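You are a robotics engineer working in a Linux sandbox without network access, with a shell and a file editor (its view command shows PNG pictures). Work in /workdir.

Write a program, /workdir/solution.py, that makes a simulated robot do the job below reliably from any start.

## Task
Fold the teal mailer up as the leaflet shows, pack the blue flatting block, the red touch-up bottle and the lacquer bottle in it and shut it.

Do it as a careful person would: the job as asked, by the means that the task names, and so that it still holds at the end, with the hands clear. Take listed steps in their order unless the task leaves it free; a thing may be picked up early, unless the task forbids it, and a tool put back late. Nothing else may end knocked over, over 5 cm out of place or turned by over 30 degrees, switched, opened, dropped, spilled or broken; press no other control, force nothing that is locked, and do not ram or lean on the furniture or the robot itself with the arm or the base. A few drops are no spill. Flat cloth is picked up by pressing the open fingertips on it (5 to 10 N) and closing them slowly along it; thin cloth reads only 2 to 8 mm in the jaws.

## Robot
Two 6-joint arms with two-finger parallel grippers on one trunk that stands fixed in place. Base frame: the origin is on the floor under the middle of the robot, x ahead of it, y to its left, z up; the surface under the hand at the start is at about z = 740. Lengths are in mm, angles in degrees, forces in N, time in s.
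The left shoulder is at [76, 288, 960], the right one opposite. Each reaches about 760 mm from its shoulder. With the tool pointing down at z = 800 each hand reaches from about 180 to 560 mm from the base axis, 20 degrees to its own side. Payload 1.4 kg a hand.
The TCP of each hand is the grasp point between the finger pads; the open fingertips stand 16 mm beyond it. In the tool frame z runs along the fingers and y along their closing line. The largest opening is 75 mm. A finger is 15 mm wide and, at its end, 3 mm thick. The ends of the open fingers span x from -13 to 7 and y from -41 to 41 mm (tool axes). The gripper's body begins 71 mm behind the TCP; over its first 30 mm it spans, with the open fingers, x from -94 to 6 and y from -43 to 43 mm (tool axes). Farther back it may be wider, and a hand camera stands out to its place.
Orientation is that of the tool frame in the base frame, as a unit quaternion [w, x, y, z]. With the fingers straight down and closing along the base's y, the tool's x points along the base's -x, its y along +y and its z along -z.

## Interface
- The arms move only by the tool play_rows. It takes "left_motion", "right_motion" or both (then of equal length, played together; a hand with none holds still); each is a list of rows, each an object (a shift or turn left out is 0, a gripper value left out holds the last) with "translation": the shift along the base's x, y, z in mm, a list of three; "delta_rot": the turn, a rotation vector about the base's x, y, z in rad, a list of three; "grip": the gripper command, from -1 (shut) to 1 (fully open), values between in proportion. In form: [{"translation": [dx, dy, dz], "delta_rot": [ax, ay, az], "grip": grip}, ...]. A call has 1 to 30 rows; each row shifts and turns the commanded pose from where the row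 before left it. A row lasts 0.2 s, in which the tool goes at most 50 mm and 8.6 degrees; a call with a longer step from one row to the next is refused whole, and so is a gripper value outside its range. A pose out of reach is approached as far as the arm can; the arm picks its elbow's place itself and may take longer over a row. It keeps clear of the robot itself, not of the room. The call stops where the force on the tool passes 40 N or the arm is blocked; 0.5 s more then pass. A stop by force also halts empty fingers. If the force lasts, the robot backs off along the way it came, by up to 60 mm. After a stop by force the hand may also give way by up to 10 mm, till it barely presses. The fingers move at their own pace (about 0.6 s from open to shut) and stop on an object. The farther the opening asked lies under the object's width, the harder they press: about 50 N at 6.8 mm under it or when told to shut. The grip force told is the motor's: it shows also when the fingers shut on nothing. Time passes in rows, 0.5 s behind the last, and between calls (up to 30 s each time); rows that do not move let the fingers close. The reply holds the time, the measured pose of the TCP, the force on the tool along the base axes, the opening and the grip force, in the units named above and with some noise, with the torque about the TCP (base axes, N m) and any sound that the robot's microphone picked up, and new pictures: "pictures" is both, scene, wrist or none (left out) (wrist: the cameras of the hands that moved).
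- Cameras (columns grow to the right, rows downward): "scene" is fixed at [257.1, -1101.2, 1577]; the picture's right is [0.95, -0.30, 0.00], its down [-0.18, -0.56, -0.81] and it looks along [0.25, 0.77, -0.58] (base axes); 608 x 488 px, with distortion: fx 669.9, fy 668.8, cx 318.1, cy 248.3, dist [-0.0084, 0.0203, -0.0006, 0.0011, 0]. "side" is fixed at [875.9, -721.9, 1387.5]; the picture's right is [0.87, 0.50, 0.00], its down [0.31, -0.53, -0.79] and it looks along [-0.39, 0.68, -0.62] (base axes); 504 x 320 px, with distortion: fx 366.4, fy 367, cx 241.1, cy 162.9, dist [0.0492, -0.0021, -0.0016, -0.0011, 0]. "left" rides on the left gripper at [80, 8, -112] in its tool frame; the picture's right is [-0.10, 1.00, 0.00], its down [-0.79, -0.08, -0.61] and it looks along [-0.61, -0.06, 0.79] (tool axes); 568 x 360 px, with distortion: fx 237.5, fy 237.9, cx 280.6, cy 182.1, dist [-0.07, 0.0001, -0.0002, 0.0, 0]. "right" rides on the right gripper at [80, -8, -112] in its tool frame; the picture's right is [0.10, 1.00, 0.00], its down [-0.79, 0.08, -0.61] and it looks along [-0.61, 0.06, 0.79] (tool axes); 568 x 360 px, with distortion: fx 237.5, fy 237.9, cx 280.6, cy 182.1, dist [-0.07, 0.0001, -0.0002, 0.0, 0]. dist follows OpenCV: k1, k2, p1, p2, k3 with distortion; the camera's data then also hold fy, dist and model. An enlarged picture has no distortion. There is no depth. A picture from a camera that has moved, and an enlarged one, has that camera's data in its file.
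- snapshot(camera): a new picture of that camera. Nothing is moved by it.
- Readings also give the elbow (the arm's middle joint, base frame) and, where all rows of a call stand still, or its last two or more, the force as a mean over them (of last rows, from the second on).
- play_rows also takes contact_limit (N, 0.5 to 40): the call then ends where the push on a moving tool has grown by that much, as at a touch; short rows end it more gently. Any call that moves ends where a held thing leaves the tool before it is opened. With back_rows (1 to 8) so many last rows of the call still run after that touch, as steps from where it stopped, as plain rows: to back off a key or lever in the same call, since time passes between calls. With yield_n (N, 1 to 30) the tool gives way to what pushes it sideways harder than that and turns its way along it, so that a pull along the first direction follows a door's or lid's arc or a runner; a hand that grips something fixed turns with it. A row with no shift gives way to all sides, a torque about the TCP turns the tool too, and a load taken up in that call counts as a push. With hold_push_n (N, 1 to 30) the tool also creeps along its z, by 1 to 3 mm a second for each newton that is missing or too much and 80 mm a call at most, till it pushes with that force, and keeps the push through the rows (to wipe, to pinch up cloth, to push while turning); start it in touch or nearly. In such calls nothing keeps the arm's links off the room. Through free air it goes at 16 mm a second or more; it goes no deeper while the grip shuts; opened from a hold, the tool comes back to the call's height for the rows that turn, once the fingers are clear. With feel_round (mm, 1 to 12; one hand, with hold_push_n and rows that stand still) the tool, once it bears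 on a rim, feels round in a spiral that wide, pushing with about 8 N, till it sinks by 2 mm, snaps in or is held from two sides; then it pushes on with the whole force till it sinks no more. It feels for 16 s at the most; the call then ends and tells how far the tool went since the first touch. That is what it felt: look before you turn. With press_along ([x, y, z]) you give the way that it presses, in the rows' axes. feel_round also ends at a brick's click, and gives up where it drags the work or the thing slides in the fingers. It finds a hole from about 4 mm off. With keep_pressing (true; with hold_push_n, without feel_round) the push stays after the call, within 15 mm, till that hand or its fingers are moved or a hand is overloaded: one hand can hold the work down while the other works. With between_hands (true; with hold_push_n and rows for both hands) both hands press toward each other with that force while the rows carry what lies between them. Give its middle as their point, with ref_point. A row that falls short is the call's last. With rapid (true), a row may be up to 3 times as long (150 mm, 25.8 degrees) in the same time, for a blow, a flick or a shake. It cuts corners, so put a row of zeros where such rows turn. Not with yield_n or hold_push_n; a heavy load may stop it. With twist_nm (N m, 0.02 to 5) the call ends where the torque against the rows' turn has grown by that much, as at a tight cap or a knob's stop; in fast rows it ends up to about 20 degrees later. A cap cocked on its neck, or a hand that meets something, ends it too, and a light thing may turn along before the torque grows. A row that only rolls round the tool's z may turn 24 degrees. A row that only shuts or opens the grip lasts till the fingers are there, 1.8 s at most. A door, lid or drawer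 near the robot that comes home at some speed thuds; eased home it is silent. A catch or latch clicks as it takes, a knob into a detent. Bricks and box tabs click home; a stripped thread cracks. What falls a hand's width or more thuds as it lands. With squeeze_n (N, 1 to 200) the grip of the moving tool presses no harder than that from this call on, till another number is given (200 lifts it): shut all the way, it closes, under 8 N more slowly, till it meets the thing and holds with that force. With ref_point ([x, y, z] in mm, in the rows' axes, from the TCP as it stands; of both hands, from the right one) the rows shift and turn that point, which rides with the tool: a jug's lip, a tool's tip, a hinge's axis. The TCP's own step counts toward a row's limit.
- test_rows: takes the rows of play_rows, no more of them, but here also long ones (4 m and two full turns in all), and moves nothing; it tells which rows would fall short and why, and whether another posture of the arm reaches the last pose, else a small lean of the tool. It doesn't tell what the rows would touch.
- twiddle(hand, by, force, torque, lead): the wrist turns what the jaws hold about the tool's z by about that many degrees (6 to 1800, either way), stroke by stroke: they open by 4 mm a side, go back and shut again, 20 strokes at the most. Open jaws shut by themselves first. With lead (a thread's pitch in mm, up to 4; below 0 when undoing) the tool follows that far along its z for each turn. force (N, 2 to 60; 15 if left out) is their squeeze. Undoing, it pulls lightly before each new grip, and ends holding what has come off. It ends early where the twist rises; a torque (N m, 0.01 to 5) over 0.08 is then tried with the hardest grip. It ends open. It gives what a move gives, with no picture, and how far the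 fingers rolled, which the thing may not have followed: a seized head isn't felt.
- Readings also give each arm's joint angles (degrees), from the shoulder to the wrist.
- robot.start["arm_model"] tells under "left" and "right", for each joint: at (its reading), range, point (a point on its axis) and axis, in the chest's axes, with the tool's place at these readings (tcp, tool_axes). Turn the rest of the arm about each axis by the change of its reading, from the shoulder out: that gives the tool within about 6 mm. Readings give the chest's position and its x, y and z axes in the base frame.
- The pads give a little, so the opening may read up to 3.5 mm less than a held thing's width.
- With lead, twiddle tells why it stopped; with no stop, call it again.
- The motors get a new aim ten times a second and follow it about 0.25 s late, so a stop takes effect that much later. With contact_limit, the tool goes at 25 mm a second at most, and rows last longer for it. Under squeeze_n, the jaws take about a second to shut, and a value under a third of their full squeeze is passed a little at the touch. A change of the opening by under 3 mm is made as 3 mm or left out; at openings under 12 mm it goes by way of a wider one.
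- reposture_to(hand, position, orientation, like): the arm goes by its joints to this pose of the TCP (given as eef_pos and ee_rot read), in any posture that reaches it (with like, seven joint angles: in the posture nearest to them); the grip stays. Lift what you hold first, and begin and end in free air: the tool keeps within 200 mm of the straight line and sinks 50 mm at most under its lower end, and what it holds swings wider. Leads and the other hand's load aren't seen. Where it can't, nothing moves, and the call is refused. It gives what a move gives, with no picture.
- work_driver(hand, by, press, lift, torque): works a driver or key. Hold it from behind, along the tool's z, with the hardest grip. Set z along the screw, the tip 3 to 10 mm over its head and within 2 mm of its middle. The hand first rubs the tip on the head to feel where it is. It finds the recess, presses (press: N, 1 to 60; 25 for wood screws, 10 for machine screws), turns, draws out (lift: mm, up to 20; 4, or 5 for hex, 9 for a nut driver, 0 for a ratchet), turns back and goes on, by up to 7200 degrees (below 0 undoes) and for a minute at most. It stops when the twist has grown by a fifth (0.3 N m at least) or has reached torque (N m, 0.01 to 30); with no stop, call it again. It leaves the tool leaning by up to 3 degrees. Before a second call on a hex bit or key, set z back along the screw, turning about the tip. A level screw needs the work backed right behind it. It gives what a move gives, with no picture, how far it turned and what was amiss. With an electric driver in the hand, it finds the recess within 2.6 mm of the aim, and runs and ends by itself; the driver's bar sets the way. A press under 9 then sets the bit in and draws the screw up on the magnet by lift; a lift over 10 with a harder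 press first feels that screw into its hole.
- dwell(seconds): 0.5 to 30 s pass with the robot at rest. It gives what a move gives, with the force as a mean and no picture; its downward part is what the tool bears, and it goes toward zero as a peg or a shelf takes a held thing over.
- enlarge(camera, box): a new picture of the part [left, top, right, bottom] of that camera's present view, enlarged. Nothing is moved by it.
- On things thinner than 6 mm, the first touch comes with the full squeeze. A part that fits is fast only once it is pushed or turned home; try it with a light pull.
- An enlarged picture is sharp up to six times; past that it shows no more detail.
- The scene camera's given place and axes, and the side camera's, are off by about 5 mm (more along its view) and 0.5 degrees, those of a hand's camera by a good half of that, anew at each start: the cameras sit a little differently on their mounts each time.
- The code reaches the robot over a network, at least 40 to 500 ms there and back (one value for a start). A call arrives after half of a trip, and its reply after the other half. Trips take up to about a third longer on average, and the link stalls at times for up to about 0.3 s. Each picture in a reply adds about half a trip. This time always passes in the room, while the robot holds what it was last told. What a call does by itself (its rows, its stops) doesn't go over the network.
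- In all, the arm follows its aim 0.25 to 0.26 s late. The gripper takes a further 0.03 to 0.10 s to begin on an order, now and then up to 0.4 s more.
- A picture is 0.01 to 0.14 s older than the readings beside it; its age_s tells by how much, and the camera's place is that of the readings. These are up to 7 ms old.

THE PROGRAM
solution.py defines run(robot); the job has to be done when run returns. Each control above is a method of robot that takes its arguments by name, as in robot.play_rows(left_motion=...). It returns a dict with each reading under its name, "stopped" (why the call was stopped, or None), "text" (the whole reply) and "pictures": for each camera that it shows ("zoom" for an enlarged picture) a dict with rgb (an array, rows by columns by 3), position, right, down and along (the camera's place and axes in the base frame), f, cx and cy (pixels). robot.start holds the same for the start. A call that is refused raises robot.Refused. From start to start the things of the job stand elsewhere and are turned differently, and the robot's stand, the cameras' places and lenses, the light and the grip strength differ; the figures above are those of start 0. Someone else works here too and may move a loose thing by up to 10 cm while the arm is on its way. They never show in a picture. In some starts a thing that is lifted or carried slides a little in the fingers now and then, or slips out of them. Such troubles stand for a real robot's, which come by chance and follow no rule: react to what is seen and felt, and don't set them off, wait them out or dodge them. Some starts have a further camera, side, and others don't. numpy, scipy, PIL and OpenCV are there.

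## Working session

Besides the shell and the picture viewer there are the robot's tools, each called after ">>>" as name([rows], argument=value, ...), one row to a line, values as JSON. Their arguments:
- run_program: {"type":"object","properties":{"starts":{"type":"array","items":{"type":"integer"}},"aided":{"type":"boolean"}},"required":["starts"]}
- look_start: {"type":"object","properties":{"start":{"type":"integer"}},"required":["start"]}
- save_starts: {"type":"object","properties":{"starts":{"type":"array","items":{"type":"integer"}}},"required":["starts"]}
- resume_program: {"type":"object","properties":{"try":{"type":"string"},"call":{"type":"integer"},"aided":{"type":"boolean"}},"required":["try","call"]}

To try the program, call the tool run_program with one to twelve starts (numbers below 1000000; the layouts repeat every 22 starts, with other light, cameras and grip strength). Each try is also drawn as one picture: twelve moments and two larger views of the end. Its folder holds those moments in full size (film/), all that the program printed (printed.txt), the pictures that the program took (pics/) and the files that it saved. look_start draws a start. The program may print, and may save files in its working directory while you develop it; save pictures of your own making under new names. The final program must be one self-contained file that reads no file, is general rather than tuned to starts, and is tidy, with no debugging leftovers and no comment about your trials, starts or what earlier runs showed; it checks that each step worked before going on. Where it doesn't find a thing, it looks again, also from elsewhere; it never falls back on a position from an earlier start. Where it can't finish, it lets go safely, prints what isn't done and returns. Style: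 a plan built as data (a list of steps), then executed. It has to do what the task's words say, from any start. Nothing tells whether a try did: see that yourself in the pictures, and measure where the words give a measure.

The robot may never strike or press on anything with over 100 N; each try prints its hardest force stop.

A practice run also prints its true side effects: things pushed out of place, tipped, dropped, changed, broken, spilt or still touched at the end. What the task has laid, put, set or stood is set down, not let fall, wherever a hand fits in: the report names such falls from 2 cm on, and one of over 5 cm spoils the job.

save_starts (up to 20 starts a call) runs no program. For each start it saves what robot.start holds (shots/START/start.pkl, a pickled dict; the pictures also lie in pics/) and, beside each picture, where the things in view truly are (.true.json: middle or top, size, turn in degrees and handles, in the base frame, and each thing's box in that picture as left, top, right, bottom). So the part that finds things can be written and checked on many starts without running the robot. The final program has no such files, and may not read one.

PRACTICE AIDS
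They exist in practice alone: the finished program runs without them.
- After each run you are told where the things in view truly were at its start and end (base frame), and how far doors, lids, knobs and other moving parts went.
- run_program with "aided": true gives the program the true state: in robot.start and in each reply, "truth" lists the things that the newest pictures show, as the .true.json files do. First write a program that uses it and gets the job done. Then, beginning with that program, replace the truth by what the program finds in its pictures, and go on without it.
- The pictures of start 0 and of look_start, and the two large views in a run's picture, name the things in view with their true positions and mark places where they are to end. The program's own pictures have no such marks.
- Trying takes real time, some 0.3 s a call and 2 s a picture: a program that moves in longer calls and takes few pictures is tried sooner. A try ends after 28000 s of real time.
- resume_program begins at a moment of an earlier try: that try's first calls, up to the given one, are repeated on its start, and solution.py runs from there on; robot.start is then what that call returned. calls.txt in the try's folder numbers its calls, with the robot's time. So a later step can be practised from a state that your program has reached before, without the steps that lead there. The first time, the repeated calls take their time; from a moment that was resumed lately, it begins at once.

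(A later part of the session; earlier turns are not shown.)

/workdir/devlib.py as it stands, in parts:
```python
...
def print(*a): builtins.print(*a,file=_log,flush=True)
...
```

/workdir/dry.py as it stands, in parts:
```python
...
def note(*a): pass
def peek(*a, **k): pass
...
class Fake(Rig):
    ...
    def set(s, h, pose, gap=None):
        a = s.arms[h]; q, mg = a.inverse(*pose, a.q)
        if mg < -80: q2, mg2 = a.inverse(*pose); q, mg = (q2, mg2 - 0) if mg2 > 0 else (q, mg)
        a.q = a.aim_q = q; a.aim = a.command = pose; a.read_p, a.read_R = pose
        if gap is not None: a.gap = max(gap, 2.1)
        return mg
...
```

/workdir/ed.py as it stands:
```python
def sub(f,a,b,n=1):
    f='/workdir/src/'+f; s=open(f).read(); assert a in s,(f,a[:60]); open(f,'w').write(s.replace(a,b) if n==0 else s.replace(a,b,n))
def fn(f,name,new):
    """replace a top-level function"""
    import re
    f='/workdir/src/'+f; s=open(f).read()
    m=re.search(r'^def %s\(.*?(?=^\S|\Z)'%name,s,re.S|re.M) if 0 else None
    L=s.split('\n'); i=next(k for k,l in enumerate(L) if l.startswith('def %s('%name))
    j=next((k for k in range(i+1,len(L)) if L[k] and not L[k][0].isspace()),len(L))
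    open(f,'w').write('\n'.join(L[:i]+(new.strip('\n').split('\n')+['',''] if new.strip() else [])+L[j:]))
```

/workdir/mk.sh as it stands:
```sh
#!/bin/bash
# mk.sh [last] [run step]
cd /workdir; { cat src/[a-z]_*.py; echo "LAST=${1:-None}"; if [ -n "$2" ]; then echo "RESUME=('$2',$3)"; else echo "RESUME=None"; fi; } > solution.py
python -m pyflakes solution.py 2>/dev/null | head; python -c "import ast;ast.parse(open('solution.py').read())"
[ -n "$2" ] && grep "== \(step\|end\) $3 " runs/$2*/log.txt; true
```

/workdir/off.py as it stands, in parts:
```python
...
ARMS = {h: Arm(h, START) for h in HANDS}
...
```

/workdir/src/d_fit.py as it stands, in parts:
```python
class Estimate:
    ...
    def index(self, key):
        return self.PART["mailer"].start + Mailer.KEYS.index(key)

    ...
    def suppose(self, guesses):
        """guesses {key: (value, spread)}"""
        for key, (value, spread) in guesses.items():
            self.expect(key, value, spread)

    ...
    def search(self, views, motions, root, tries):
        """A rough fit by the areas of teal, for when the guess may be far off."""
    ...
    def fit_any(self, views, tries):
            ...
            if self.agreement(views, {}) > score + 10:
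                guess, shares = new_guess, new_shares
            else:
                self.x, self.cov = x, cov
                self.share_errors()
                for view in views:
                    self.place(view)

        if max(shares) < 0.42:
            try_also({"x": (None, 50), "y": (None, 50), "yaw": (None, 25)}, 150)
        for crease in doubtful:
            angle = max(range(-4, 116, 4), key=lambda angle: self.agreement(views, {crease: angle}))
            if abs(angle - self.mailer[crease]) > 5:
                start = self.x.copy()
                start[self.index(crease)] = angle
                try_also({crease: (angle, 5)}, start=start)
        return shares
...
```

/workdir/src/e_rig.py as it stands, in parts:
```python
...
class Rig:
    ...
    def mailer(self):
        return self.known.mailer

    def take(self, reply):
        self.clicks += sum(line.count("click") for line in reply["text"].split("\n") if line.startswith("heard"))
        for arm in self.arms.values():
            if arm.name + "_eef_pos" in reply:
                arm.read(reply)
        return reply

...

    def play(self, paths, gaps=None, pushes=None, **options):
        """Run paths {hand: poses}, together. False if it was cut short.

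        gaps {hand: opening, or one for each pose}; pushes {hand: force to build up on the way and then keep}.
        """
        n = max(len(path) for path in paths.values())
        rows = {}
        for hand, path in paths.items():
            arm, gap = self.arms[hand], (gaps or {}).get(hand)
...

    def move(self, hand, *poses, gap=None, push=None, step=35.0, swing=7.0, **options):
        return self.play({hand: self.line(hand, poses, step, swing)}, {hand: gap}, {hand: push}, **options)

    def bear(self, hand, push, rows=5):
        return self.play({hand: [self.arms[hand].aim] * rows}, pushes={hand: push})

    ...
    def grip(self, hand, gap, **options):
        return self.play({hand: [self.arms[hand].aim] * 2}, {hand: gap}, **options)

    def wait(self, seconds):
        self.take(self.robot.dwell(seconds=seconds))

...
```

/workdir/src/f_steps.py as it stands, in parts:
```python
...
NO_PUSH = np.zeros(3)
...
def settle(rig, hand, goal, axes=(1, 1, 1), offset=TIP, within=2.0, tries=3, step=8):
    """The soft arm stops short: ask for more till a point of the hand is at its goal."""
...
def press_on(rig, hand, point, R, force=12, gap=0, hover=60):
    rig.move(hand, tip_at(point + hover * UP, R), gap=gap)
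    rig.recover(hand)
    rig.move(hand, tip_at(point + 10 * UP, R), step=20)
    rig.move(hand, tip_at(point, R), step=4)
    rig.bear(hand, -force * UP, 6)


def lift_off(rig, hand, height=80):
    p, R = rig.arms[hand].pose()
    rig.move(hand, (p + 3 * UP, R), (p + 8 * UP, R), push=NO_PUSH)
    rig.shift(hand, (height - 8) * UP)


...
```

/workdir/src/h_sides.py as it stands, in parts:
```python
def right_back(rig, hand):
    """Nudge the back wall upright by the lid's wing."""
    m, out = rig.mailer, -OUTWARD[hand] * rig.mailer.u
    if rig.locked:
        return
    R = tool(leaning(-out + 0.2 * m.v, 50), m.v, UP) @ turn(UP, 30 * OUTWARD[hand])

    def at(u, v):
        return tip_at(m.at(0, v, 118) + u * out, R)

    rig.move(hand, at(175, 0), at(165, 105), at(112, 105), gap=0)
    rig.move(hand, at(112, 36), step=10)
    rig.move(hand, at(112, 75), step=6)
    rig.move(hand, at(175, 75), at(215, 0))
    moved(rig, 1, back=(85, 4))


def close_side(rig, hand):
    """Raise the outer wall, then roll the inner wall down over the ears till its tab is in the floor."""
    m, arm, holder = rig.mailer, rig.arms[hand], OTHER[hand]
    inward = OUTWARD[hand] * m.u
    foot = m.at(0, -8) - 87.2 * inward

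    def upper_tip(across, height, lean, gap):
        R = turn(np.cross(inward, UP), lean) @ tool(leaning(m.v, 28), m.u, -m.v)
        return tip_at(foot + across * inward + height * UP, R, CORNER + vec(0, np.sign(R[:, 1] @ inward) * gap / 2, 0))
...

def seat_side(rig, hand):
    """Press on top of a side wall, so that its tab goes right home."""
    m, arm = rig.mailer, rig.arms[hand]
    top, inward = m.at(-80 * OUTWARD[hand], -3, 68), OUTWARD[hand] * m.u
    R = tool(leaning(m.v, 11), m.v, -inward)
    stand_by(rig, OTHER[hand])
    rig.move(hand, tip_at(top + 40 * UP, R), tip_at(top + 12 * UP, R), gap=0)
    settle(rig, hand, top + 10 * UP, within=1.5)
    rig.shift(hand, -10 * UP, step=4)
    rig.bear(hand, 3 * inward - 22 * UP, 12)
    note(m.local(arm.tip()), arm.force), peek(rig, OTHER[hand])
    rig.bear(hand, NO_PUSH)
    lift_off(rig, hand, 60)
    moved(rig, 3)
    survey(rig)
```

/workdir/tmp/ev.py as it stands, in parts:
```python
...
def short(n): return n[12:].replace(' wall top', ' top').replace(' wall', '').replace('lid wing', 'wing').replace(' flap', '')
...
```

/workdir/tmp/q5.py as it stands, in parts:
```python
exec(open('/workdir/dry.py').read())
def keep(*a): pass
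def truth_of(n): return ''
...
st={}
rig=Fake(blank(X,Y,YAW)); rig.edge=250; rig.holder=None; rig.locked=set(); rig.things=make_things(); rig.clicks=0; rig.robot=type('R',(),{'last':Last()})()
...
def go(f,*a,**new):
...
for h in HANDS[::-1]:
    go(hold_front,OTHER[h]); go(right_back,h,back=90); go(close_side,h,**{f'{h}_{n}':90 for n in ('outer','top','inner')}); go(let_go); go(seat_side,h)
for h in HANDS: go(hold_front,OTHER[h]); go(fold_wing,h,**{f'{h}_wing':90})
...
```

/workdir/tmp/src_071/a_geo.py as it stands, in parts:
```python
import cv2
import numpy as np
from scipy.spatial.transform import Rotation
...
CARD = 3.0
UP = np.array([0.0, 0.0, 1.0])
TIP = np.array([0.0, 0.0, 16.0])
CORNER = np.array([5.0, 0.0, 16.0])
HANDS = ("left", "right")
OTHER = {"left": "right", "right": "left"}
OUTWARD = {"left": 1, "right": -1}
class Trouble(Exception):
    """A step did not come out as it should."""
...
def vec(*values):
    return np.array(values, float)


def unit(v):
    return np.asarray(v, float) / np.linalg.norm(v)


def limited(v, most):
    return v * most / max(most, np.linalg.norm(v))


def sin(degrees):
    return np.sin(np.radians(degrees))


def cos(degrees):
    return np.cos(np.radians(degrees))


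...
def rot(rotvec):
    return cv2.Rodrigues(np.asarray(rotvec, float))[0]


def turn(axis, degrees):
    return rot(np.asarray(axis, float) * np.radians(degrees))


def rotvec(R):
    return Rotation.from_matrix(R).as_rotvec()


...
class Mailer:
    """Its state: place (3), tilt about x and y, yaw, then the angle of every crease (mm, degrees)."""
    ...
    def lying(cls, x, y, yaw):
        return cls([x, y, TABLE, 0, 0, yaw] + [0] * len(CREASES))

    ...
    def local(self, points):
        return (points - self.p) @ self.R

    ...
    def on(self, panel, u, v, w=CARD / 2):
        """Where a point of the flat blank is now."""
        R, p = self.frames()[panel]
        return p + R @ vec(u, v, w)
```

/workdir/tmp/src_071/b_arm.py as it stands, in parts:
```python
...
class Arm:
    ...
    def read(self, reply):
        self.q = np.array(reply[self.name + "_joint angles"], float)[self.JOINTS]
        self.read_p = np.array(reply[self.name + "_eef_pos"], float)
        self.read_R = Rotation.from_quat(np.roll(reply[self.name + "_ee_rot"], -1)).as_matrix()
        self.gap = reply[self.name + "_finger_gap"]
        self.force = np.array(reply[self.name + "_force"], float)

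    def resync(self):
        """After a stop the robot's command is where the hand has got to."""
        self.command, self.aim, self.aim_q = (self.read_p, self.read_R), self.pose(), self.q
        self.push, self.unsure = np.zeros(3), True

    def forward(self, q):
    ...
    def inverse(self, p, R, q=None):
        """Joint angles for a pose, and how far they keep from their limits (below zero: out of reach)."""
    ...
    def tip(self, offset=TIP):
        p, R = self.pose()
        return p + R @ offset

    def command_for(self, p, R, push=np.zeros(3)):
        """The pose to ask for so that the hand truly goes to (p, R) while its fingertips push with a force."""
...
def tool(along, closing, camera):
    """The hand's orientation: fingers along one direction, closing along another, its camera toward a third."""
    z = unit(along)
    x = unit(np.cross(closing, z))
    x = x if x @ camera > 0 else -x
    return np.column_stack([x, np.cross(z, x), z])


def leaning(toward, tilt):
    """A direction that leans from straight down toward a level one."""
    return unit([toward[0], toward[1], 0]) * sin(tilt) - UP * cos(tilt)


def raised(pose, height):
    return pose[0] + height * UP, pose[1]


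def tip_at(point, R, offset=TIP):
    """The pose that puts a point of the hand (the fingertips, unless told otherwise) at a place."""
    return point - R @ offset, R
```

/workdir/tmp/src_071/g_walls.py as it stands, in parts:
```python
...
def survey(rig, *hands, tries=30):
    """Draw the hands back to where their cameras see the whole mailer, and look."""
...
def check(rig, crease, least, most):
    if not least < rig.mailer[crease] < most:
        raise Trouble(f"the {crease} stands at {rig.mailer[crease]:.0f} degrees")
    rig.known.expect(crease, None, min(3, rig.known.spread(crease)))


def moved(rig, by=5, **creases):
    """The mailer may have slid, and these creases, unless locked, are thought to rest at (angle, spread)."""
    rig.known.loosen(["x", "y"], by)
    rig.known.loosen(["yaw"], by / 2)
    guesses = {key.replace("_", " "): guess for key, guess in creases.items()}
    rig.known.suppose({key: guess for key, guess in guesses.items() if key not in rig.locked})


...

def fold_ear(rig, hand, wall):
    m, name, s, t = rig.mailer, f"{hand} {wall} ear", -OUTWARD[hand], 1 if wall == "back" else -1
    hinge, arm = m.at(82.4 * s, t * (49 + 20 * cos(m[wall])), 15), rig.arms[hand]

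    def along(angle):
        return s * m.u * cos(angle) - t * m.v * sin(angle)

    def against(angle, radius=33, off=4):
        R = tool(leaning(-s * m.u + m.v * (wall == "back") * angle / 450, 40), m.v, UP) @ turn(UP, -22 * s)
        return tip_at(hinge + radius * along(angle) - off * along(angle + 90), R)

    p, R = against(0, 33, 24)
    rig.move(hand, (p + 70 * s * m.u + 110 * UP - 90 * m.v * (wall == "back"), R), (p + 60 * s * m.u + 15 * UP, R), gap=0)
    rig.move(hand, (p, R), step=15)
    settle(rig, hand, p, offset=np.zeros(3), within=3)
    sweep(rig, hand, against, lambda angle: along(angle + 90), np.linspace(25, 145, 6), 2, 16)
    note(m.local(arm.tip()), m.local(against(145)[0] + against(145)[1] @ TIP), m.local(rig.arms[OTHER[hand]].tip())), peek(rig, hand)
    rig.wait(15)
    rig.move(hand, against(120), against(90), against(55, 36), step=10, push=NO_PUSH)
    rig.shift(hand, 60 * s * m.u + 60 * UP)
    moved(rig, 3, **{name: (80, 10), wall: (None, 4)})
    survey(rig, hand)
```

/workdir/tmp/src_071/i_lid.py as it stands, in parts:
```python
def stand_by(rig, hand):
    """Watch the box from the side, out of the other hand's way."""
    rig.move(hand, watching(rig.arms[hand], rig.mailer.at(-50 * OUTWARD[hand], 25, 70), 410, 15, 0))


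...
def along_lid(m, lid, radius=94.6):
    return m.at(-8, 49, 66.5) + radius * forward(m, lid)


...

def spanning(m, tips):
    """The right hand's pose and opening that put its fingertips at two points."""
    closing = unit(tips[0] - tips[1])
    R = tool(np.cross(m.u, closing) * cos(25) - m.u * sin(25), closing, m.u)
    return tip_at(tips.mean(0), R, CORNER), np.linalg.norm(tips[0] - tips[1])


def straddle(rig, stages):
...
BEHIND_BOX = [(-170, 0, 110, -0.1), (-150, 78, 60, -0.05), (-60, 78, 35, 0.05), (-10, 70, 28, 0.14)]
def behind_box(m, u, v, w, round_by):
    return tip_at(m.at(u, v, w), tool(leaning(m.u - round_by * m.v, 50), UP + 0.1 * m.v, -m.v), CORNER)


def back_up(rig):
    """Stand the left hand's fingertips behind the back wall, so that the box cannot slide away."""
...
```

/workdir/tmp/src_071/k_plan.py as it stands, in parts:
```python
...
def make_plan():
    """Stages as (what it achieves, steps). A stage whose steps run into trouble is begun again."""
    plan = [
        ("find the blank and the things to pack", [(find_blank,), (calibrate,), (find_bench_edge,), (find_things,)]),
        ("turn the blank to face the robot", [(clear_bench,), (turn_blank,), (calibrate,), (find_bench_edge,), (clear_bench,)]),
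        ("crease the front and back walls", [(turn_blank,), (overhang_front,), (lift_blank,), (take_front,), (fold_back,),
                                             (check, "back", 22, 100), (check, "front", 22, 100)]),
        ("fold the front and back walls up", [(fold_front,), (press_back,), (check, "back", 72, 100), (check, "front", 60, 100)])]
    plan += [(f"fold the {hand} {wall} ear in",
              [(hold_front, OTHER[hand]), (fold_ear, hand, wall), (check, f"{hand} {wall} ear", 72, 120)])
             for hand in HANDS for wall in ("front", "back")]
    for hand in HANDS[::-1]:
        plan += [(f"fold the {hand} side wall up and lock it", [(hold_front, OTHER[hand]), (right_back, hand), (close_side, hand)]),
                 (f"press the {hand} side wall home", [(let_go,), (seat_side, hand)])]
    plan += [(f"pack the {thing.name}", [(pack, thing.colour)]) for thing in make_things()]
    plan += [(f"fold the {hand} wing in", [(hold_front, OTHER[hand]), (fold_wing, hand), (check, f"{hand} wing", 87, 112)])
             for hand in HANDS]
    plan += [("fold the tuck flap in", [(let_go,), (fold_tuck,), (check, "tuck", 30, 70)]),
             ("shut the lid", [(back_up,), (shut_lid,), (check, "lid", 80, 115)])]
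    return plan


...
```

```bash
cd /workdir; python - <<'E'
exec(open('/workdir/ed.py').read())
s=open('src/e_rig.py').read()
a=s.index('    def play(self'); b=s.index('    def move(self')
s=s[:a]+'''    def rows(self, hand, marks):
        """The robot's rows for marks of (pose, gap, push)."""
        arm, rows = self.arms[hand], []
        for pose, gap, push in marks:
            (p, R), (p_next, R_next) = arm.command, arm.command_for(*pose, push)
            shift, change = limited(p_next - p, 48), limited(rotvec(R_next @ R.T), 0.147)
            rows.append({"translation": shift.tolist(), "delta_rot": change.tolist()})
            if gap is not None:
                rows[-1]["grip"] = float(np.clip(gap / 37.5 - 1, -1, 1))
            arm.command, arm.aim, arm.push = (p + shift, rot(change) @ R), pose, push
        return rows

    def play(self, paths, gaps=None, pushes=None, sliding=False, **options):
        """Run paths {hand: poses}, together. False if it was cut short.

        gaps {hand: opening, or one for each pose}; pushes {hand: force to build up on the way and then keep}.
        sliding: card is meant to slide between the fingers, so that its leaving them does not end the move.
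        """
        n, done, marks = max(len(path) for path in paths.values()), 0, {}
        for hand, path in paths.items():
            before, gap, push = self.arms[hand].push, (gaps or {}).get(hand), (pushes or {}).get(hand)
            ramped = np.linspace(before, before if push is None else push, n + 1)[1:]
            marks[hand] = [(path[k], gap[k] if np.ndim(gap) else gap, ramped[i])
                           for i, k in enumerate(np.arange(n) * len(path) // n)]
        while done < n:
            rows = {hand + "_motion": self.rows(hand, marks[hand][done:done + 30]) for hand in marks}
            reply = self.take(self.robot.play_rows(**rows, **options))
            self.stopped = reply["stopped"] or ("out of reach" if "out of reach" in reply["text"] else None)
            if not self.stopped:
                done += 30
            elif sliding and "left the tool" in self.stopped:
                row = re.search(r"stopped in row (\\d+)", reply["text"])
                done, n = done + (int(row[1]) if row else 30), n + 1
                for hand, arm in self.arms.items():
                    marks.setdefault(hand, [(arm.aim, None, arm.push)] * n).append(marks[hand][-1])
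                    arm.command, arm.unsure = (arm.read_p, arm.read_R), True
            else:
                for hand in HANDS if reply["stopped"] else paths:
                    self.arms[hand].resync()
                return False
        return True

'''+s[b:]
s=s.replace('marks.setdefault(hand, [(arm.aim, None, arm.push)] * n)','marks.setdefault(hand, [(arm.aim, None, arm.push)] * (n - 1))')
open('src/e_rig.py','w').write(s)
sub('a_geo.py','import cv2\n','import re\n\nimport cv2\n')
s=open('src/h_sides.py').read()
a=s.index('def close_side'); b=s.index('def seat_side')
s=s[:a]+'''def over_side(m, hand, across, height, lean, gap):
    """The pose that puts the inner fingertip so far in from the foot of a side wall, and so high."""
    inward = OUTWARD[hand] * m.u
    R = turn(np.cross(inward, UP), lean) @ tool(leaning(m.v, 30), m.u, -m.v)
    point = m.at(0, -14, height) + (across - 87.2) * inward
    return tip_at(point, R, CORNER + vec(0, np.sign(R[:, 1] @ inward) * gap / 2, 0))


def through(rig, hand, m, stages, push=None):
    """Take a hand through stages of (across, height, lean, gap) over its side wall."""
    steps = np.vstack([np.linspace(a, b, 5)[1:] for a, b in zip(stages, stages[1:])])
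    rig.play({hand: [over_side(m, hand, *step) for step in steps]}, {hand: steps[:, 3]}, {hand: push}, sliding=True)


def raise_side(rig, hand):
    """Stand the outer wall up. If it lies flat, the holding hand tips the box so that a finger gets under its end."""
    m, holder, inward = rig.mailer, OTHER[hand], OUTWARD[hand] * rig.mailer.u

    def shut(across, height, lean=56):
        return over_side(m, hand, across, height, lean, 0)

    if m[f"{hand} outer"] > 25:
        rig.move(hand, over_side(m, hand, -120, 150, 45, 52), over_side(m, hand, -95, 72, 56, 52), gap=52)
        through(rig, hand, m, [(-95, 72, 56, 52), (-55, 72, 56, 52), (-15, 76, 56, 52), (17, 92, 55, 54), ROLL[0]])
        return
    level = rig.arms[holder].aim
    roll, pivot = turn(np.cross(UP, inward), 7), m.p + 86 * inward
    rig.move(hand, shut(-165, 90, 45), shut(-155, 25), gap=0)
    rig.move(holder, (pivot + roll @ (level[0] - pivot), roll @ level[1]), push=NO_PUSH, step=4, swing=2)
    rig.move(hand, shut(-150, 9), step=6)
    settle(rig, hand, shut(-150, 9)[0], offset=np.zeros(3), within=3)
    rig.move(hand, shut(-112, 9), shut(-106, 32), step=8)
    rig.move(holder, level, push=-10 * UP, step=3, swing=2)
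    rig.move(hand, *[shut(-108 * cos(angle) - 3, 108 * sin(angle)) for angle in range(30, 91, 15)], step=12)
    peek(rig, "scene")
    through(rig, hand, m, [(-3, 108, 56, 0), (-3, 108, 56, 28), (-2, 108, 56, 55), (18, 106, 55, 55), ROLL[0]])


ROLL = [(32, 96, 53, 55), (42, 81, 44, 58), (45, 63, 30, 54), (41, 47, 19, 45), (33, 36, 9, 35), (24, 27, 0, 27)]


def lock_side(rig, hand):
    """Roll the inner wall down over the ears, squeeze it to the outer wall and draw it down till its tab clicks in."""
    m, arm, clicks = rig.mailer, rig.arms[hand], rig.clicks
    through(rig, hand, m, ROLL, -3 * UP)
    note(m.local(arm.tip(CORNER)), arm.gap, arm.force @ m.R), peek(rig, "scene")
    if FAIL_ONCE and FAIL_ONCE.pop():  #DEV
        rig.bear(hand, NO_PUSH); rig.grip(hand, 40); rig.shift(hand, 75 * UP - 10 * m.v, step=15); moved(rig, 3, **{f"{hand} {name}": (50, 10) for name in ("outer", "top", "inner")}); raise Trouble("x")  #DEV
    closing = [over_side(m, hand, across, 22, -5, across + 5) for across in (18, 14, 10, 10, 10)]
    rig.play({hand: closing}, {hand: 0}, {hand: NO_PUSH}, sliding=True, squeeze_n=12)
    for harder in (15, 20, 28, 40):
        if arm.gap > 14:
            rig.grip(hand, 0, squeeze_n=harder)
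    note(m.local(arm.tip(CORNER)), arm.gap), peek(rig, "scene")
    for squeeze in (10, 16, 22, 10, 16, 26):
        rig.grip(hand, 17)
        rig.move(hand, over_side(m, hand, 11, 30, -2, 17), step=8, sliding=True)
        rig.grip(hand, 0, squeeze_n=squeeze)
        height = arm.tip()[2]
        note("sq", squeeze, m.local(arm.tip(CORNER)), arm.gap, rig.robot.last[hand + "_grip_force"], arm.force)
        for push in range(8, 33, 8):
            rig.move(hand, over_side(m, hand, 8, 20, -2, 10), step=3, push=-push * UP, sliding=True)
            note("   ", push, m.local(arm.tip(CORNER)), arm.gap, arm.force)
            if rig.clicks > clicks or rig.stopped or arm.tip()[2] < height - 9:
                break
        peek(rig, "scene")
        rig.bear(hand, NO_PUSH, 3)
        if rig.clicks > clicks:
            break
    slid = (arm.tip() - m.at(-82.4 * OUTWARD[hand], 0)) @ m.u * m.u
    rig.known.suppose({"x": (m["x"] + slid[0], 3), "y": (m["y"] + slid[1], 3)})
    rig.grip(hand, 30, squeeze_n=200)
    rig.shift(hand, 65 * UP - 10 * m.v, step=15)
    walls = [f"{hand} {name}" for name in ("outer", "top", "inner")]
    if rig.clicks == clicks:
        moved(rig, 6, **dict.fromkeys(walls, (70, 20)))
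        survey(rig, hand)
        check(rig, f"{hand} outer", 80, 100)
    square = walls + [f"{hand} front ear", f"{hand} back ear"] + ["front", "back"] * bool(rig.locked)
    moved(rig, 3, **{"back": (88, 2), **dict.fromkeys(square, (90, 0))})
    rig.locked.update(square)
    survey(rig, hand)


'''+s[b:]
s=s.replace('''    if rig.locked:
        return
    R = tool(leaning(-out''','''    if rig.locked or m[f"{hand} outer"] > 25:
        return
    R = tool(leaning(-out''')
open('src/h_sides.py','w').write(s)
sub('g_walls.py','''def fold_ear(rig, hand, wall):
    m, name, s, t = rig.mailer, f"{hand} {wall} ear", -OUTWARD[hand], 1 if wall == "back" else -1
''','''def fold_ear(rig, hand, wall):
    """Push an ear well past square. One that already stands square enough, or behind a raised wall, is left alone."""
    m, name, s, t = rig.mailer, f"{hand} {wall} ear", -OUTWARD[hand], 1 if wall == "back" else -1
    if m[name] > 81 or m[f"{hand} outer"] > 25:
        return
''')
sub('g_walls.py','np.linspace(25, 145, 6), 2, 16)','np.linspace(25, 147 if m[name] < 50 else 158, 6), 2, 16)')
sub('k_plan.py','''        plan += [(f"fold the {hand} side wall up and lock it", [(hold_front, OTHER[hand]), (right_back, hand), (close_side, hand)]),''','''        plan += [(f"fold the {hand} side wall up and lock it",
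                  [(hold_front, OTHER[hand]), (fold_ear, hand, "front"), (fold_ear, hand, "back"), (right_back, hand),
                   (raise_side, hand), (lock_side, hand)]),''')
sub('k_plan.py','ear", 72, 120)','ear", 65, 125)')
s=open('tmp/q5.py').read().replace("go(close_side,h,**","go(raise_side,h); go(lock_side,h,**").replace("def keep","FAIL_ONCE=[]\ndef keep")
open('tmp/q5.py','w').write(s)
E
./mk.sh 12 071_start0 10; python tmp/q5.py 394 -8 -91 . | grep side | cut -c1-700; python tmp/q5.py 410 -8 -99 . | grep -E "(raise|lock)_side" | cut -c1-700; grep -n "def play" -A12 dry.py | head -30
```

```text
== step 10 fold the left side wall up and lock it call 422
raise_side ('right',) l:raise:tip:front=0 l:raise:fin:front=0 l:raise:fin:LFE=6 r:raise:fin:RI=7
lock_side ('right',) r:throu:tip:RFE=2 r:throu:fin:RFE=5 r:throu:fin:front=8 r:throu:fin:RBE=9 r:lock_:tip:RFE=-1 r:lock_:fin:front=4 r:lock_:fin:RFE=-1 r:lock_:fin:RBE=4 r:lock_:lump:HAND=42
seat_side ('right',) r:seat_:tip:RO=-1 r:seat_:tip:RT=-1 r:seat_:tip:RI=-1 r:seat_:lump:tuck=10
raise_side ('left',) r:raise:tip:front=0 r:raise:fin:front=0 r:raise:fin:RFE=6 r:raise:fin:RT=3 r:raise:fin:RI=3 r:raise:fin:RO=6 l:raise:fin:LI=7
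lock_side ('left',) l:throu:tip:LFE=2 l:throu:fin:LFE=5 l:throu:fin:front=8 l:throu:fin:LBE=9 l:lock_:tip:LFE=-1 l:lock_:fin:front=4 l:lock_:fin:LFE=-1 l:lock_:fin:LBE=4 l:lock_:lump:HAND=41
seat_side ('left',) l:seat_:tip:LO=-1 l:seat_:tip:LT=-1 l:seat_:tip:LI=-1 l:seat_:lump:tuck=9
raise_side ('right',) l:raise:tip:front=0 l:raise:fin:front=0 l:raise:fin:LFE=6 r:raise:fin:RI=7
lock_side ('right',) r:throu:tip:RFE=2 r:throu:fin:RFE=5 r:throu:fin:front=8 r:throu:fin:RBE=9 r:lock_:tip:RFE=-1 r:lock_:fin:front=4 r:lock_:fin:RFE=-1 r:lock_:fin:RBE=4 r:lock_:lump:HAND=31
raise_side ('left',) r:raise:tip:front=0 r:raise:fin:front=0 r:raise:fin:RFE=6 r:raise:fin:RT=3 r:raise:fin:RI=3 r:raise:fin:RO=6 l:raise:fin:LI=7
lock_side ('left',) l:throu:tip:LFE=2 l:throu:fin:LFE=5 l:throu:fin:front=8 l:throu:fin:LBE=9 l:lock_:tip:LFE=-1 l:lock_:fin:front=4 l:lock_:fin:LFE=-1 l:lock_:fin:LBE=4 l:lock_:lump:HAND=42
62:    def play(s, paths, gaps=None, pushes=None, **k):
63-        where = [f for f in traceback.extract_stack() if f.name not in ('play', 'move', 'shift', 'grip', 'bear', '<module>')]
64-        src = '>'.join(f.name for f in where[-2:]); n = max(map(len, paths.values()))
65-        res = {h: [99, {}] for h in paths}
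66-        for i in range(n):
67-            for h, path in paths.items():
68-                g = (gaps or {}).get(h); k = i * len(path) // n; g = g if g is None or np.isscalar(g) else g[k]
69-                res[h][0] = min(res[h][0], s.set(h, path[k], g))
70-                if not s.quiet and (i % 2 == 0 or i == n - 1):
71-                    o = s.arms[OTHER[h]]; O = np.vstack(list(world(o.name, o.aim, o.gap).values()))
72-                    for key, d in clear(h, path[k], s.arms[h].gap, s.mailer, other=O).items(): res[h][1][key] = min(d, res[h][1].get(key, 99))
73-        for h, (mg, c) in res.items():
74-            if not s.quiet and (c or mg < 10 or VERBOSE): print('%-24s %s mg%3.0f tip%s' % (src, h[0], mg, s.mailer.local(s.arms[h].tip()).round()), ' '.join('%s=%.0f' % kv for kv in c.items()))
```

```bash
cd /workdir; sed -i 's/point = m.at(0, -14, height)/point = m.at(0, -12, height)/' src/h_sides.py; ./mk.sh 12 071_start0 10
```

```text
== step 10 fold the left side wall up and lock it call 422
```

>>> resume_program(try="071_start0", call=422, aided=true)

```text
start 0: the program ran to its end; ended at 1043 s after 96 calls; force stops 0; side effects: none; picture: runs/075_start0/film.png
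truly, at the start (base frame, mm): teal mailer middle [500.0, -141.0, 741.0], turned -15.0 degrees; blue flatting block middle [496.0, -311.0, 750.0], turned -150.0 degrees; teal mailer inside top [501.0, -137.0, 743.0], turned -15.0 degrees; red touch-up bottle middle [708.0, 124.0, 760.0], turned 0.0 degrees; lacquer bottle middle [380.0, 35.0, 760.0], turned -9.0 degrees; teal mailer left front ear middle [379.0, -191.0, 741.0], turned to -0.0 degrees (shut 90.0, open 0.0); teal mailer left wall top middle [351.0, -101.0, 741.0], turned to -0.0 degrees (shut 90.0, open 0.0); teal mailer left outer wall middle [386.0, -110.0, 741.0], turned to -0.0 degrees (shut 90.0, open 0.0); teal mailer left inner wall middle [318.0, -92.0, 741.0], turned to -0.0 degrees (shut 90.0, open 0.0); teal mailer left lid wing middle [447.0, 40.0, 741.0], turned to 0.0 degrees (shut 90.0, open 0.0); teal mailer front wall middle [479.0, -219.0, 741.0], turned to 0.0 degrees (shut 90.0, open 0.0); teal mailer left back ear middle [421.0, -37.0, 741.0], turned to 0.0 degrees (shut 90.0, open 0.0); teal mailer lid middle [542.0, 15.0, 741.0], turned to -0.0 degrees (shut 90.0, open 0.0); teal mailer tuck flap middle [562.0, 88.0, 741.0], turned to -0.0 degrees (shut 90.0, open 0.0); teal mailer back wall middle [522.0, -62.0, 741.0], turned to -0.0 degrees (shut 90.0, open 0.0); teal mailer right front ear middle [580.0, -245.0, 741.0], turned to -0.0 degrees (shut 90.0, open 0.0)
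truly, at the end (base frame, mm): teal mailer middle [420.0, -16.0, 741.0], turned -99.0 degrees; blue flatting block middle [596.0, -342.0, 750.0], turned 175.0 degrees; teal mailer inside top [424.0, -17.0, 743.0], turned -99.0 degrees; red touch-up bottle middle [590.0, 426.0, 760.0], turned 29.0 degrees; lacquer bottle middle [394.0, 431.0, 760.0], turned 56.0 degrees; teal mailer right lid wing middle [452.0, -121.0, 853.0], turned to 0.2 degrees (shut 90.0, open 0.0); teal mailer tuck flap middle [466.0, -24.0, 930.0], turned to 0.7 degrees (shut 90.0, open 0.0); teal mailer left lid wing middle [483.0, 73.0, 853.0], turned to 0.7 degrees (shut 90.0, open 0.0); teal mailer left wall top middle [433.0, 66.0, 806.0], turned to 94.4 degrees (shut 90.0, open 0.0); teal mailer right wall top middle [407.0, -98.0, 806.0], turned to 90.7 degrees (shut 90.0, open 0.0); teal mailer left front ear middle [406.0, 70.0, 772.0], turned to 90.0 degrees (shut 90.0, open 0.0); teal mailer lid middle [468.0, -24.0, 854.0], turned to 1.9 degrees (shut 90.0, open 0.0); teal mailer left outer wall middle [434.0, 69.0, 774.0], turned to 89.6 degrees (shut 90.0, open 0.0); teal mailer left inner wall middle [433.0, 62.0, 774.0], turned to 85.0 degrees (shut 90.0, open 0.0); teal mailer right outer wall middle [406.0, -101.0, 774.0], turned to 89.6 degrees (shut 90.0, open 0.0); teal mailer right inner wall middle [407.0, -94.0, 775.0], turned to 88.6 degrees (shut 90.0, open 0.0)
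truly, parts that move: teal mailer left front ear turns from 90 (shut) to 0 (open) degrees: -0 at the start, -0 to 160.9 on the way, 90 at the end; teal mailer left wall top turns from 90 (shut) to 0 (open) degrees: -0 at the start, -0.2 to 98.8 on the way, 94.4 at the end; teal mailer left outer wall turns from 90 (shut) to 0 (open) degrees: -0 at the start, -0 to 90.5 on the way, 89.6 at the end; teal mailer left inner wall turns from 90 (shut) to 0 (open) degrees: -0 at the start, -0 to 106.5 on the way, 85 at the end; teal mailer left lid wing turns from 90 (shut) to 0 (open) degrees: 0 at the start, 0 to 0.8 on the way, 0.7 at the end; teal mailer front wall turns from 90 (shut) to 0 (open) degrees: 0 at the start, 0 to 90.7 on the way, 90.2 at the end; teal mailer left back ear turns from 90 (shut) to 0 (open) degrees: 0 at the start, 0 to 94.9 on the way, 89.9 at the end; teal mailer lid turns from 90 (shut) to 0 (open) degrees: -0 at the start, -0 to 1.9 on the way, 1.9 at the end
Could not fold the left side wall up and lock it: x
```

```bash
cd /workdir; W=200 ./sh 075_start0 "== step 10" 50
```

```text
== step 10 fold the left side wall up and lock it call 422
-- hold_front [right] 422
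pinch 2.3
-- fold_ear [left front] 427
[-52.9 -32.9 13.8] [-57.7 -26.8 15. ] [ 29.4 -51.3 34.4]
peek 438 [417, -11] y-98 back=89 front=90 LFE=157
look 444 [0.64 0.32] [407.2 -10.7 -96.8] front=89 back=88 lid=3 LFE=83 | true [416, -11] y-98 back=89 front=90 LFE=96 lid=2
-- fold_ear [left back] 444
-- right_back [left] 444
-- raise_side [left] 444
peek 452 [417, -14] y-99 back=89 front=91 LFE=96 LI=5 LT=6
-- lock_side [left] 453
[-76.2 -13.7 27.6] 25.8 [-0.2 -1.4 1.5]
peek 455 [417, -14] y-99 back=89 front=91 LI=59 LT=99
FAILED 458 [lock_side] Trouble('x') 
look 471 [0.83 0.82 0.27] [408.8 -7.2 -97.5] front=88 back=88 lid=4 LFE=83 LO=53 LT=50 LI=48 | true [416, -14] y-99 LI=31 LO=51 LT=57 lid=2
-- hold_front [right] 471
pinch 2.3
-- fold_ear [left front] 478
-- fold_ear [left back] 478
-- right_back [left] 478
-- raise_side [left] 478
-- lock_side [left] 480
[-74.7 -18.8 23.7] 27 [ 1.4 -0.7 1.8]
peek 482 [419, -15] y-99 back=89 front=90 LI=62 LT=98
[-81.2 -15.9 24.5] 9.3
peek 487 [420, -16] y-99 back=89 front=90 LI=106 LT=74
# 490 heard: click
sq 10 [-81.7 -13.6 28.5] 9.3 12.2 [-0.3 0.5 0.4]
 8 [-80.5 -15.6 24.5] 9.3 [-0.5 -0.3 11.7]
peek 492 [420, -16] y-99 back=89 front=90 LI=100 LT=81
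look 498 [0.61 0.50] [410.3 -14.7 -97.2] front=90 back=90 lid=3 | true [420, -17] y-99 back=89 front=90 LI=99 LT=81 lid=2
== step 11 press the left side wall home call 498
-- let_go [] 498
look 505 [0.73 0.59 0.91] [411.2 -15.6 -97.6] front=90 back=90 lid=3 | true [420, -16] y-99 LI=99 LT=81 lid=2
-- seat_side [left] 505
[-73.8 -7.7 63.3] [ 1. 1.3 21.1]
peek 511 [420, -16] y-99 back=89 front=90 lid=2
look 518 [0.72 0.80 0.36] [412.2 -9.9 -97.9] front=90 back=90 lid=3 | true [420, -16] y-99 lid=2
== end 12 call 518
```

```bash
cd /workdir; python - <<'E'
exec(open('/workdir/ed.py').read())
sub('g_walls.py','np.linspace(25, 147 if m[name] < 50 else 158, 6), 2, 16)','np.linspace(25, 152 if m[name] < 50 else 160, 6), 2, 16)')
sub('g_walls.py','{name: (80, 10), wall: (None, 4)}','{name: (88, 10), wall: (None, 4)}')
sub('h_sides.py','''    if FAIL_ONCE and FAIL_ONCE.pop():  #DEV
        rig.bear(hand, NO_PUSH); rig.grip(hand, 40); rig.shift(hand, 75 * UP - 10 * m.v, step=15); moved(rig, 3, **{f"{hand} {name}": (50, 10) for name in ("outer", "top", "inner")}); raise Trouble("x")  #DEV
''','')
E
cat > tmp/q6.py <<'E'
exec(open('/workdir/dry.py').read())
A=ARMS['right']
print(A.limits.T)
def span(m,tips,lean):
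    closing = unit(tips[0] - tips[1])
    R = tool(np.cross(m.u, closing) * cos(lean) - m.u * sin(lean), closing, m.u)
    return tip_at(tips.mean(0), R, CORNER)
for x,y in ((385,0),(400,-10),(420,-30)):
  m=Mailer.lying(x,y,-93)
  for lean in (25,40,55,70):
    out=[]
    for lid,tuck,rn,rf in ((4,45,44,60),(7,65,44,60),(10,80,44,60),(12,92,44,60),(18,105,44,60),(30,118,44,60),(55,122,44,60),(70,112,28,60)):
        near=along_lid(m,lid)+rn*forward(m,lid+tuck)+1.5*forward(m,lid+tuck-90); far=along_lid(m,lid,rf)-1.5*forward(m,lid+90)
        q,mg=A.inverse(*span(m,np.array([near,far]),lean)); j=np.minimum(q-A.limits[:,0],A.limits[:,1]-q).argmin()
        out.append('%4.0f j%d'%(mg,j))
    print(x,lean,' '.join(out))
E
python tmp/q6.py; W=150 ./sh 071_start14 "== step 18" 26
```

```text
[[-148.  -88.    2.  -88.    2. -118.]
 [ 173.  118.  175.   88.  178.  118.]]
385 25  -90 j2  -90 j2  -90 j3    0 j3   28 j3   58 j3   48 j2   53 j2
385 40  -90 j3  -90 j3    9 j3   26 j3   48 j3   62 j2   36 j2   40 j2
385 55  -90 j3   19 j3   27 j4   31 j4   38 j4   50 j2   28 j2   31 j2
385 70    8 j4   14 j4   18 j4   22 j4   28 j4   37 j4   18 j3   24 j3
400 25  -90 j2  -90 j2  -90 j3   -8 j3   25 j3   57 j3   48 j2   53 j2
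400 40  -90 j3  -90 j3    2 j3   21 j3   45 j3   63 j4   36 j2   41 j2
400 55  -90 j3   10 j3   26 j4   31 j4   37 j4   49 j4   29 j2   33 j2
400 70    8 j4   13 j4   17 j4   21 j4   26 j4   34 j4   21 j3   27 j3
420 25  -90 j2  -90 j2  -90 j2  -90 j3   22 j3   55 j3   47 j2   53 j2
420 40  -90 j3  -90 j3  -90 j3   15 j3   40 j3   61 j4   37 j2   42 j2
420 55  -90 j3   -5 j3   23 j3   30 j4   36 j4   46 j4   31 j2   35 j2
420 70    8 j4   12 j4   16 j4   19 j4   24 j4   31 j4   25 j3   32 j2
== step 18 shut the lid call 616
-- back_up [] 616
[-9.4 51.3 30.2]
look 622 [0.69 0.57] [422.6 -21.9 -88.5] front=90 back=90 lid=-2 tuck=50 LW=87 RW=94 | true [428, -16] y-88 back=90 front=90 LW=89
-- shut_lid [] 622
lag [ 0. -1.9 4.7] 25.0
peek 626 [427, -16] y-88 back=90 front=90 LW=89 tuck=49
lag [ 0.6 -4. -5.3] 46.9
peek 628 [427, -16] y-88 back=90 front=90 LW=89 lid=6 tuck=59
lag [ 0.8 0.2 -8.1] 46.9
peek 630 [427, -16] y-88 back=91 front=90 LW=89 lid=13 RW=95 tuck=84
lag [0.5 6.1 2.8] 47.1
peek 632 [428, -16] y-88 back=91 front=90 LW=89 lid=26 RW=95 tuck=110
lag [ 2. -9.3 -3.3] 47.1
peek 634 [428, -16] y-88 back=91 front=90 LW=89 lid=25 RW=95 tuck=128
lag [ 4.9 -12.2 -9.4] 45.7
peek 636 [427, -16] y-88 back=91 front=90 LW=89 lid=30 RW=95 tuck=133
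# 637 stopped in row 4 (right hand): the held thing left the tool
lag [ 6.7 -16.2 -18.5] 41.8
peek 638 [423, -15, 743] y-88 t1 back=91 front=90 LW=89 lid=30 RW=95 tuck=142
# 639 stopped in row 4 (right hand): the held thing left the tool
```

```bash
cd /workdir; python - <<'E'
exec(open('/workdir/ed.py').read())
fn('f_steps.py','trace','')
fn('i_lid.py','straddle','')
fn('i_lid.py','spanning','''
def spanning(m, tips):
    """The right hand's pose and opening that put its fingertips at two points, coming in from the side."""
    closing = unit(tips[0] - tips[1])
    R = tool(np.cross(m.u, closing) * cos(62) - m.u * sin(62), closing, m.u)
    return tip_at(tips.mean(0) + 25 * m.u, R, CORNER), np.linalg.norm(tips[0] - tips[1])
''')
fn('i_lid.py','shut_lid','''
def tuck_in(rig):
    """Straddle the tuck's crease and squeeze, which bends the flap right in, and bring the lid down like that."""
    m, arm = rig.mailer, rig.arms["right"]
    if m["lid"] > 70:
        return
    back_up(rig)
    m = rig.mailer

    def tips(lid, tuck, radius=42, off=1.5):
        return np.array([along_lid(m, lid) + radius * forward(m, lid + tuck) + off * forward(m, lid + tuck - 90),
                         along_lid(m, lid, 61) - off * forward(m, lid + 90)])

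    first, bent = min(m["lid"], 46), max(45, m["tuck"])
    stages = [tips(m["lid"], bent)]
    stages += [tips(max(first, lid), tuck) for lid, tuck in ((6, 66), (12, 86), (20, 104), (30, 117), (43, 121), (55, 121)) if tuck > bent]
    stages += [tips(63, 118, 36), tips(72, 110, 24), np.array([m.at(-8, -62, 80), tips(84, 0)[1]])]
    (p, R), gap = spanning(m, stages[0])
    out = np.cross(unit(stages[0][0] - stages[0][1]), m.u)
    rig.move("right", (p + 40 * out + 110 * m.u + 60 * UP, R), (p + 25 * out + 80 * m.u, R), (p + 14 * out, R), gap=gap)
    settle(rig, "right", p + 12 * out, offset=np.zeros(3))
    extra = np.zeros(3)
    for a, b in zip([stages[0] + 12 * out, *stages], stages):
        leg = [spanning(m, between) for between in np.linspace(a, b, 5)[1:]]
        (p, R), _ = leg[-1]
        onward = unit(np.cross(b[1] - along_lid(m, 0, 0), -m.u))
        rig.play({"right": [(p + extra, R) for (p, R), _ in leg]}, {"right": [gap for _, gap in leg]}, sliding=True)
        lag = p + R @ TIP - arm.tip()
        extra = limited(extra + 0.7 * lag, 16)
        note("lag", lag @ m.R, arm.gap, arm.force @ m.R), peek(rig, "scene")
    rig.wait(12)
    rig.move("right", raised(arm.pose(), 10), raised(arm.pose(), 70), step=15)
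    rig.move("left", *[behind_box(m, *place) for place in BEHIND_BOX[::-1]], step=15)
    moved(rig, 8, lid=(80, 8), tuck=(95, 6), left_wing=(90, 2), right_wing=(90, 2))
    survey(rig)


def press_lid(rig):
    """Press the lid right down near its front, and hold it there till its crease has set."""
    m = rig.mailer
    stand_by(rig, "left")
    press_on(rig, "right", m.on("lid", 0, 190, -CARD), tool(leaning(m.v, 8), m.v, m.u), 4, hover=40)
    rig.move("right", tip_at(m.at(0, -28, 66), rig.arms["right"].aim[1]), push=-10 * UP, step=3)
    note(m.local(rig.arms["right"].tip()), rig.arms["right"].force), peek(rig, "scene")
    rig.wait(25)
    lift_off(rig, "right", 60)
    moved(rig, 4, lid=(90, 6), tuck=(90, 2))
    survey(rig)
''')
sub('i_lid.py','''        onward = unit(np.cross(b[1] - along_lid(m, 0, 0), -m.u))
''','')
sub('k_plan.py','''             ("shut the lid", [(back_up,), (shut_lid,), (check, "lid", 80, 115)])]''','''             ("shut the lid", [(tuck_in,), (check, "lid", 70, 115), (press_lid,), (check, "lid", 85, 115)])]''')
sub('d_fit.py','if max(shares) < 0.42:','if np.mean(shares) < 0.42:')
E
cat > tmp/q7.py <<'E'
exec(open('/workdir/tmp/q5.py').read().split('st.update(front=48')[0])
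st.update(front=90,back=90,tuck=45,lid=2,**{f'{h}_{n}':90 for h in HANDS for n in ('outer','top','inner','front_ear','back_ear','wing')})
go(survey); go(tuck_in); st.update(lid=48,tuck=60); go(survey); go(tuck_in,lid=82,tuck=95); go(survey); go(press_lid)
E
python tmp/q7.py 394 -8 -91 . | cut -c1-900;  python tmp/q7.py 425 -30 -99 | cut -c1-900; grep "== step 18" runs/071*/log.txt
```

```text
survey () 
tuck_in () l:back_:fin:back=0 l:back_:tip:back=-1 l:back_:fin:lid=4 l:back_:fin:LBE=6 l:back_:fin:LO=5 l:back_:fin:LW=8 l:back_:fin:LI=9 l:back_:rail:back=9 l:back_:rail:lid=9 l:back_:rail:LW=9 l:back_:rail:LO=8 r:tuck_in:mg=-90 r:settle:mg=-90 r:tuck_:tip:lid=-1 r:tuck_:tip:tuck=-1 r:tuck_:fin:lid=-1 r:tuck_:fin:tuck=-1 r:tuck_:fin:RW=-1 r:tuck_:rail:tuck=-1 r:tuck_:fin:front=7 r:tuck_:rail:RW=3
survey () 
tuck_in () l:back_:fin:back=0 l:back_:tip:back=-1 l:back_:fin:lid=4 l:back_:fin:LBE=6 l:back_:fin:LO=5 l:back_:fin:LI=9 l:back_:rail:back=9 l:back_:rail:LO=8 r:tuck_:tip:lid=-1 r:tuck_:tip:tuck=-1 r:tuck_:fin:lid=-1 r:tuck_:fin:tuck=-1 r:tuck_:fin:RW=-1 r:tuck_:fin:front=7 r:tuck_:rail:lid=10
survey () 
press_lid () r:press:pitch:HAND=29 r:press:tip:lid=-1 r:press:fin:lid=2 r:press:fin:tuck=5 r:lift_:tip:lid=-1 r:lift_:fin:lid=5 r:lift_:fin:tuck=7 r:lift_:pitch:HAND=27 l:surve:fin:HAND=30 l:surve:rail:HAND=29 l:surve:body:HAND=37 l:surve:lump:HAND=4 r:surve:lump:HAND=41 r:surve:pitch:HAND=20
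survey () r:surve:fin:HAND=39
tuck_in () l:back_up:mg=-90 l:settle:mg=-90 l:back_:rail:back=9 l:back_:rail:lid=9 l:back_:rail:LW=9 l:back_:rail:LO=8 r:tuck_in:mg=-90 r:settle:mg=-90 r:tuck_:rail:tuck=-1 r:tuck_:rail:RW=3 l:tuck_in:mg=-90
survey () 
tuck_in () l:back_up:mg=-90 l:settle:mg=-90 l:back_:rail:back=9 l:back_:rail:LO=8 r:tuck_:rail:lid=10 l:tuck_in:mg=-90
survey () 
press_lid () r:press:pitch:HAND=22 r:lift_:pitch:HAND=21 l:surve:fin:HAND=25 l:surve:rail:HAND=23 l:surve:body:HAND=30 l:surve:lump:HAND=2 r:surve:body:HAND=38 r:surve:lump:HAND=25 r:surve:pitch:HAND=13 r:surve:rail:HAND=32
runs/071_start12/log.txt:== step 18 shut the lid call 672
runs/071_start14/log.txt:== step 18 shut the lid call 616
runs/071_start17/log.txt:== step 18 shut the lid call 704
runs/071_start7/log.txt:== step 18 shut the lid call 610
runs/071_start9/log.txt:== step 18 shut the lid call 589
```

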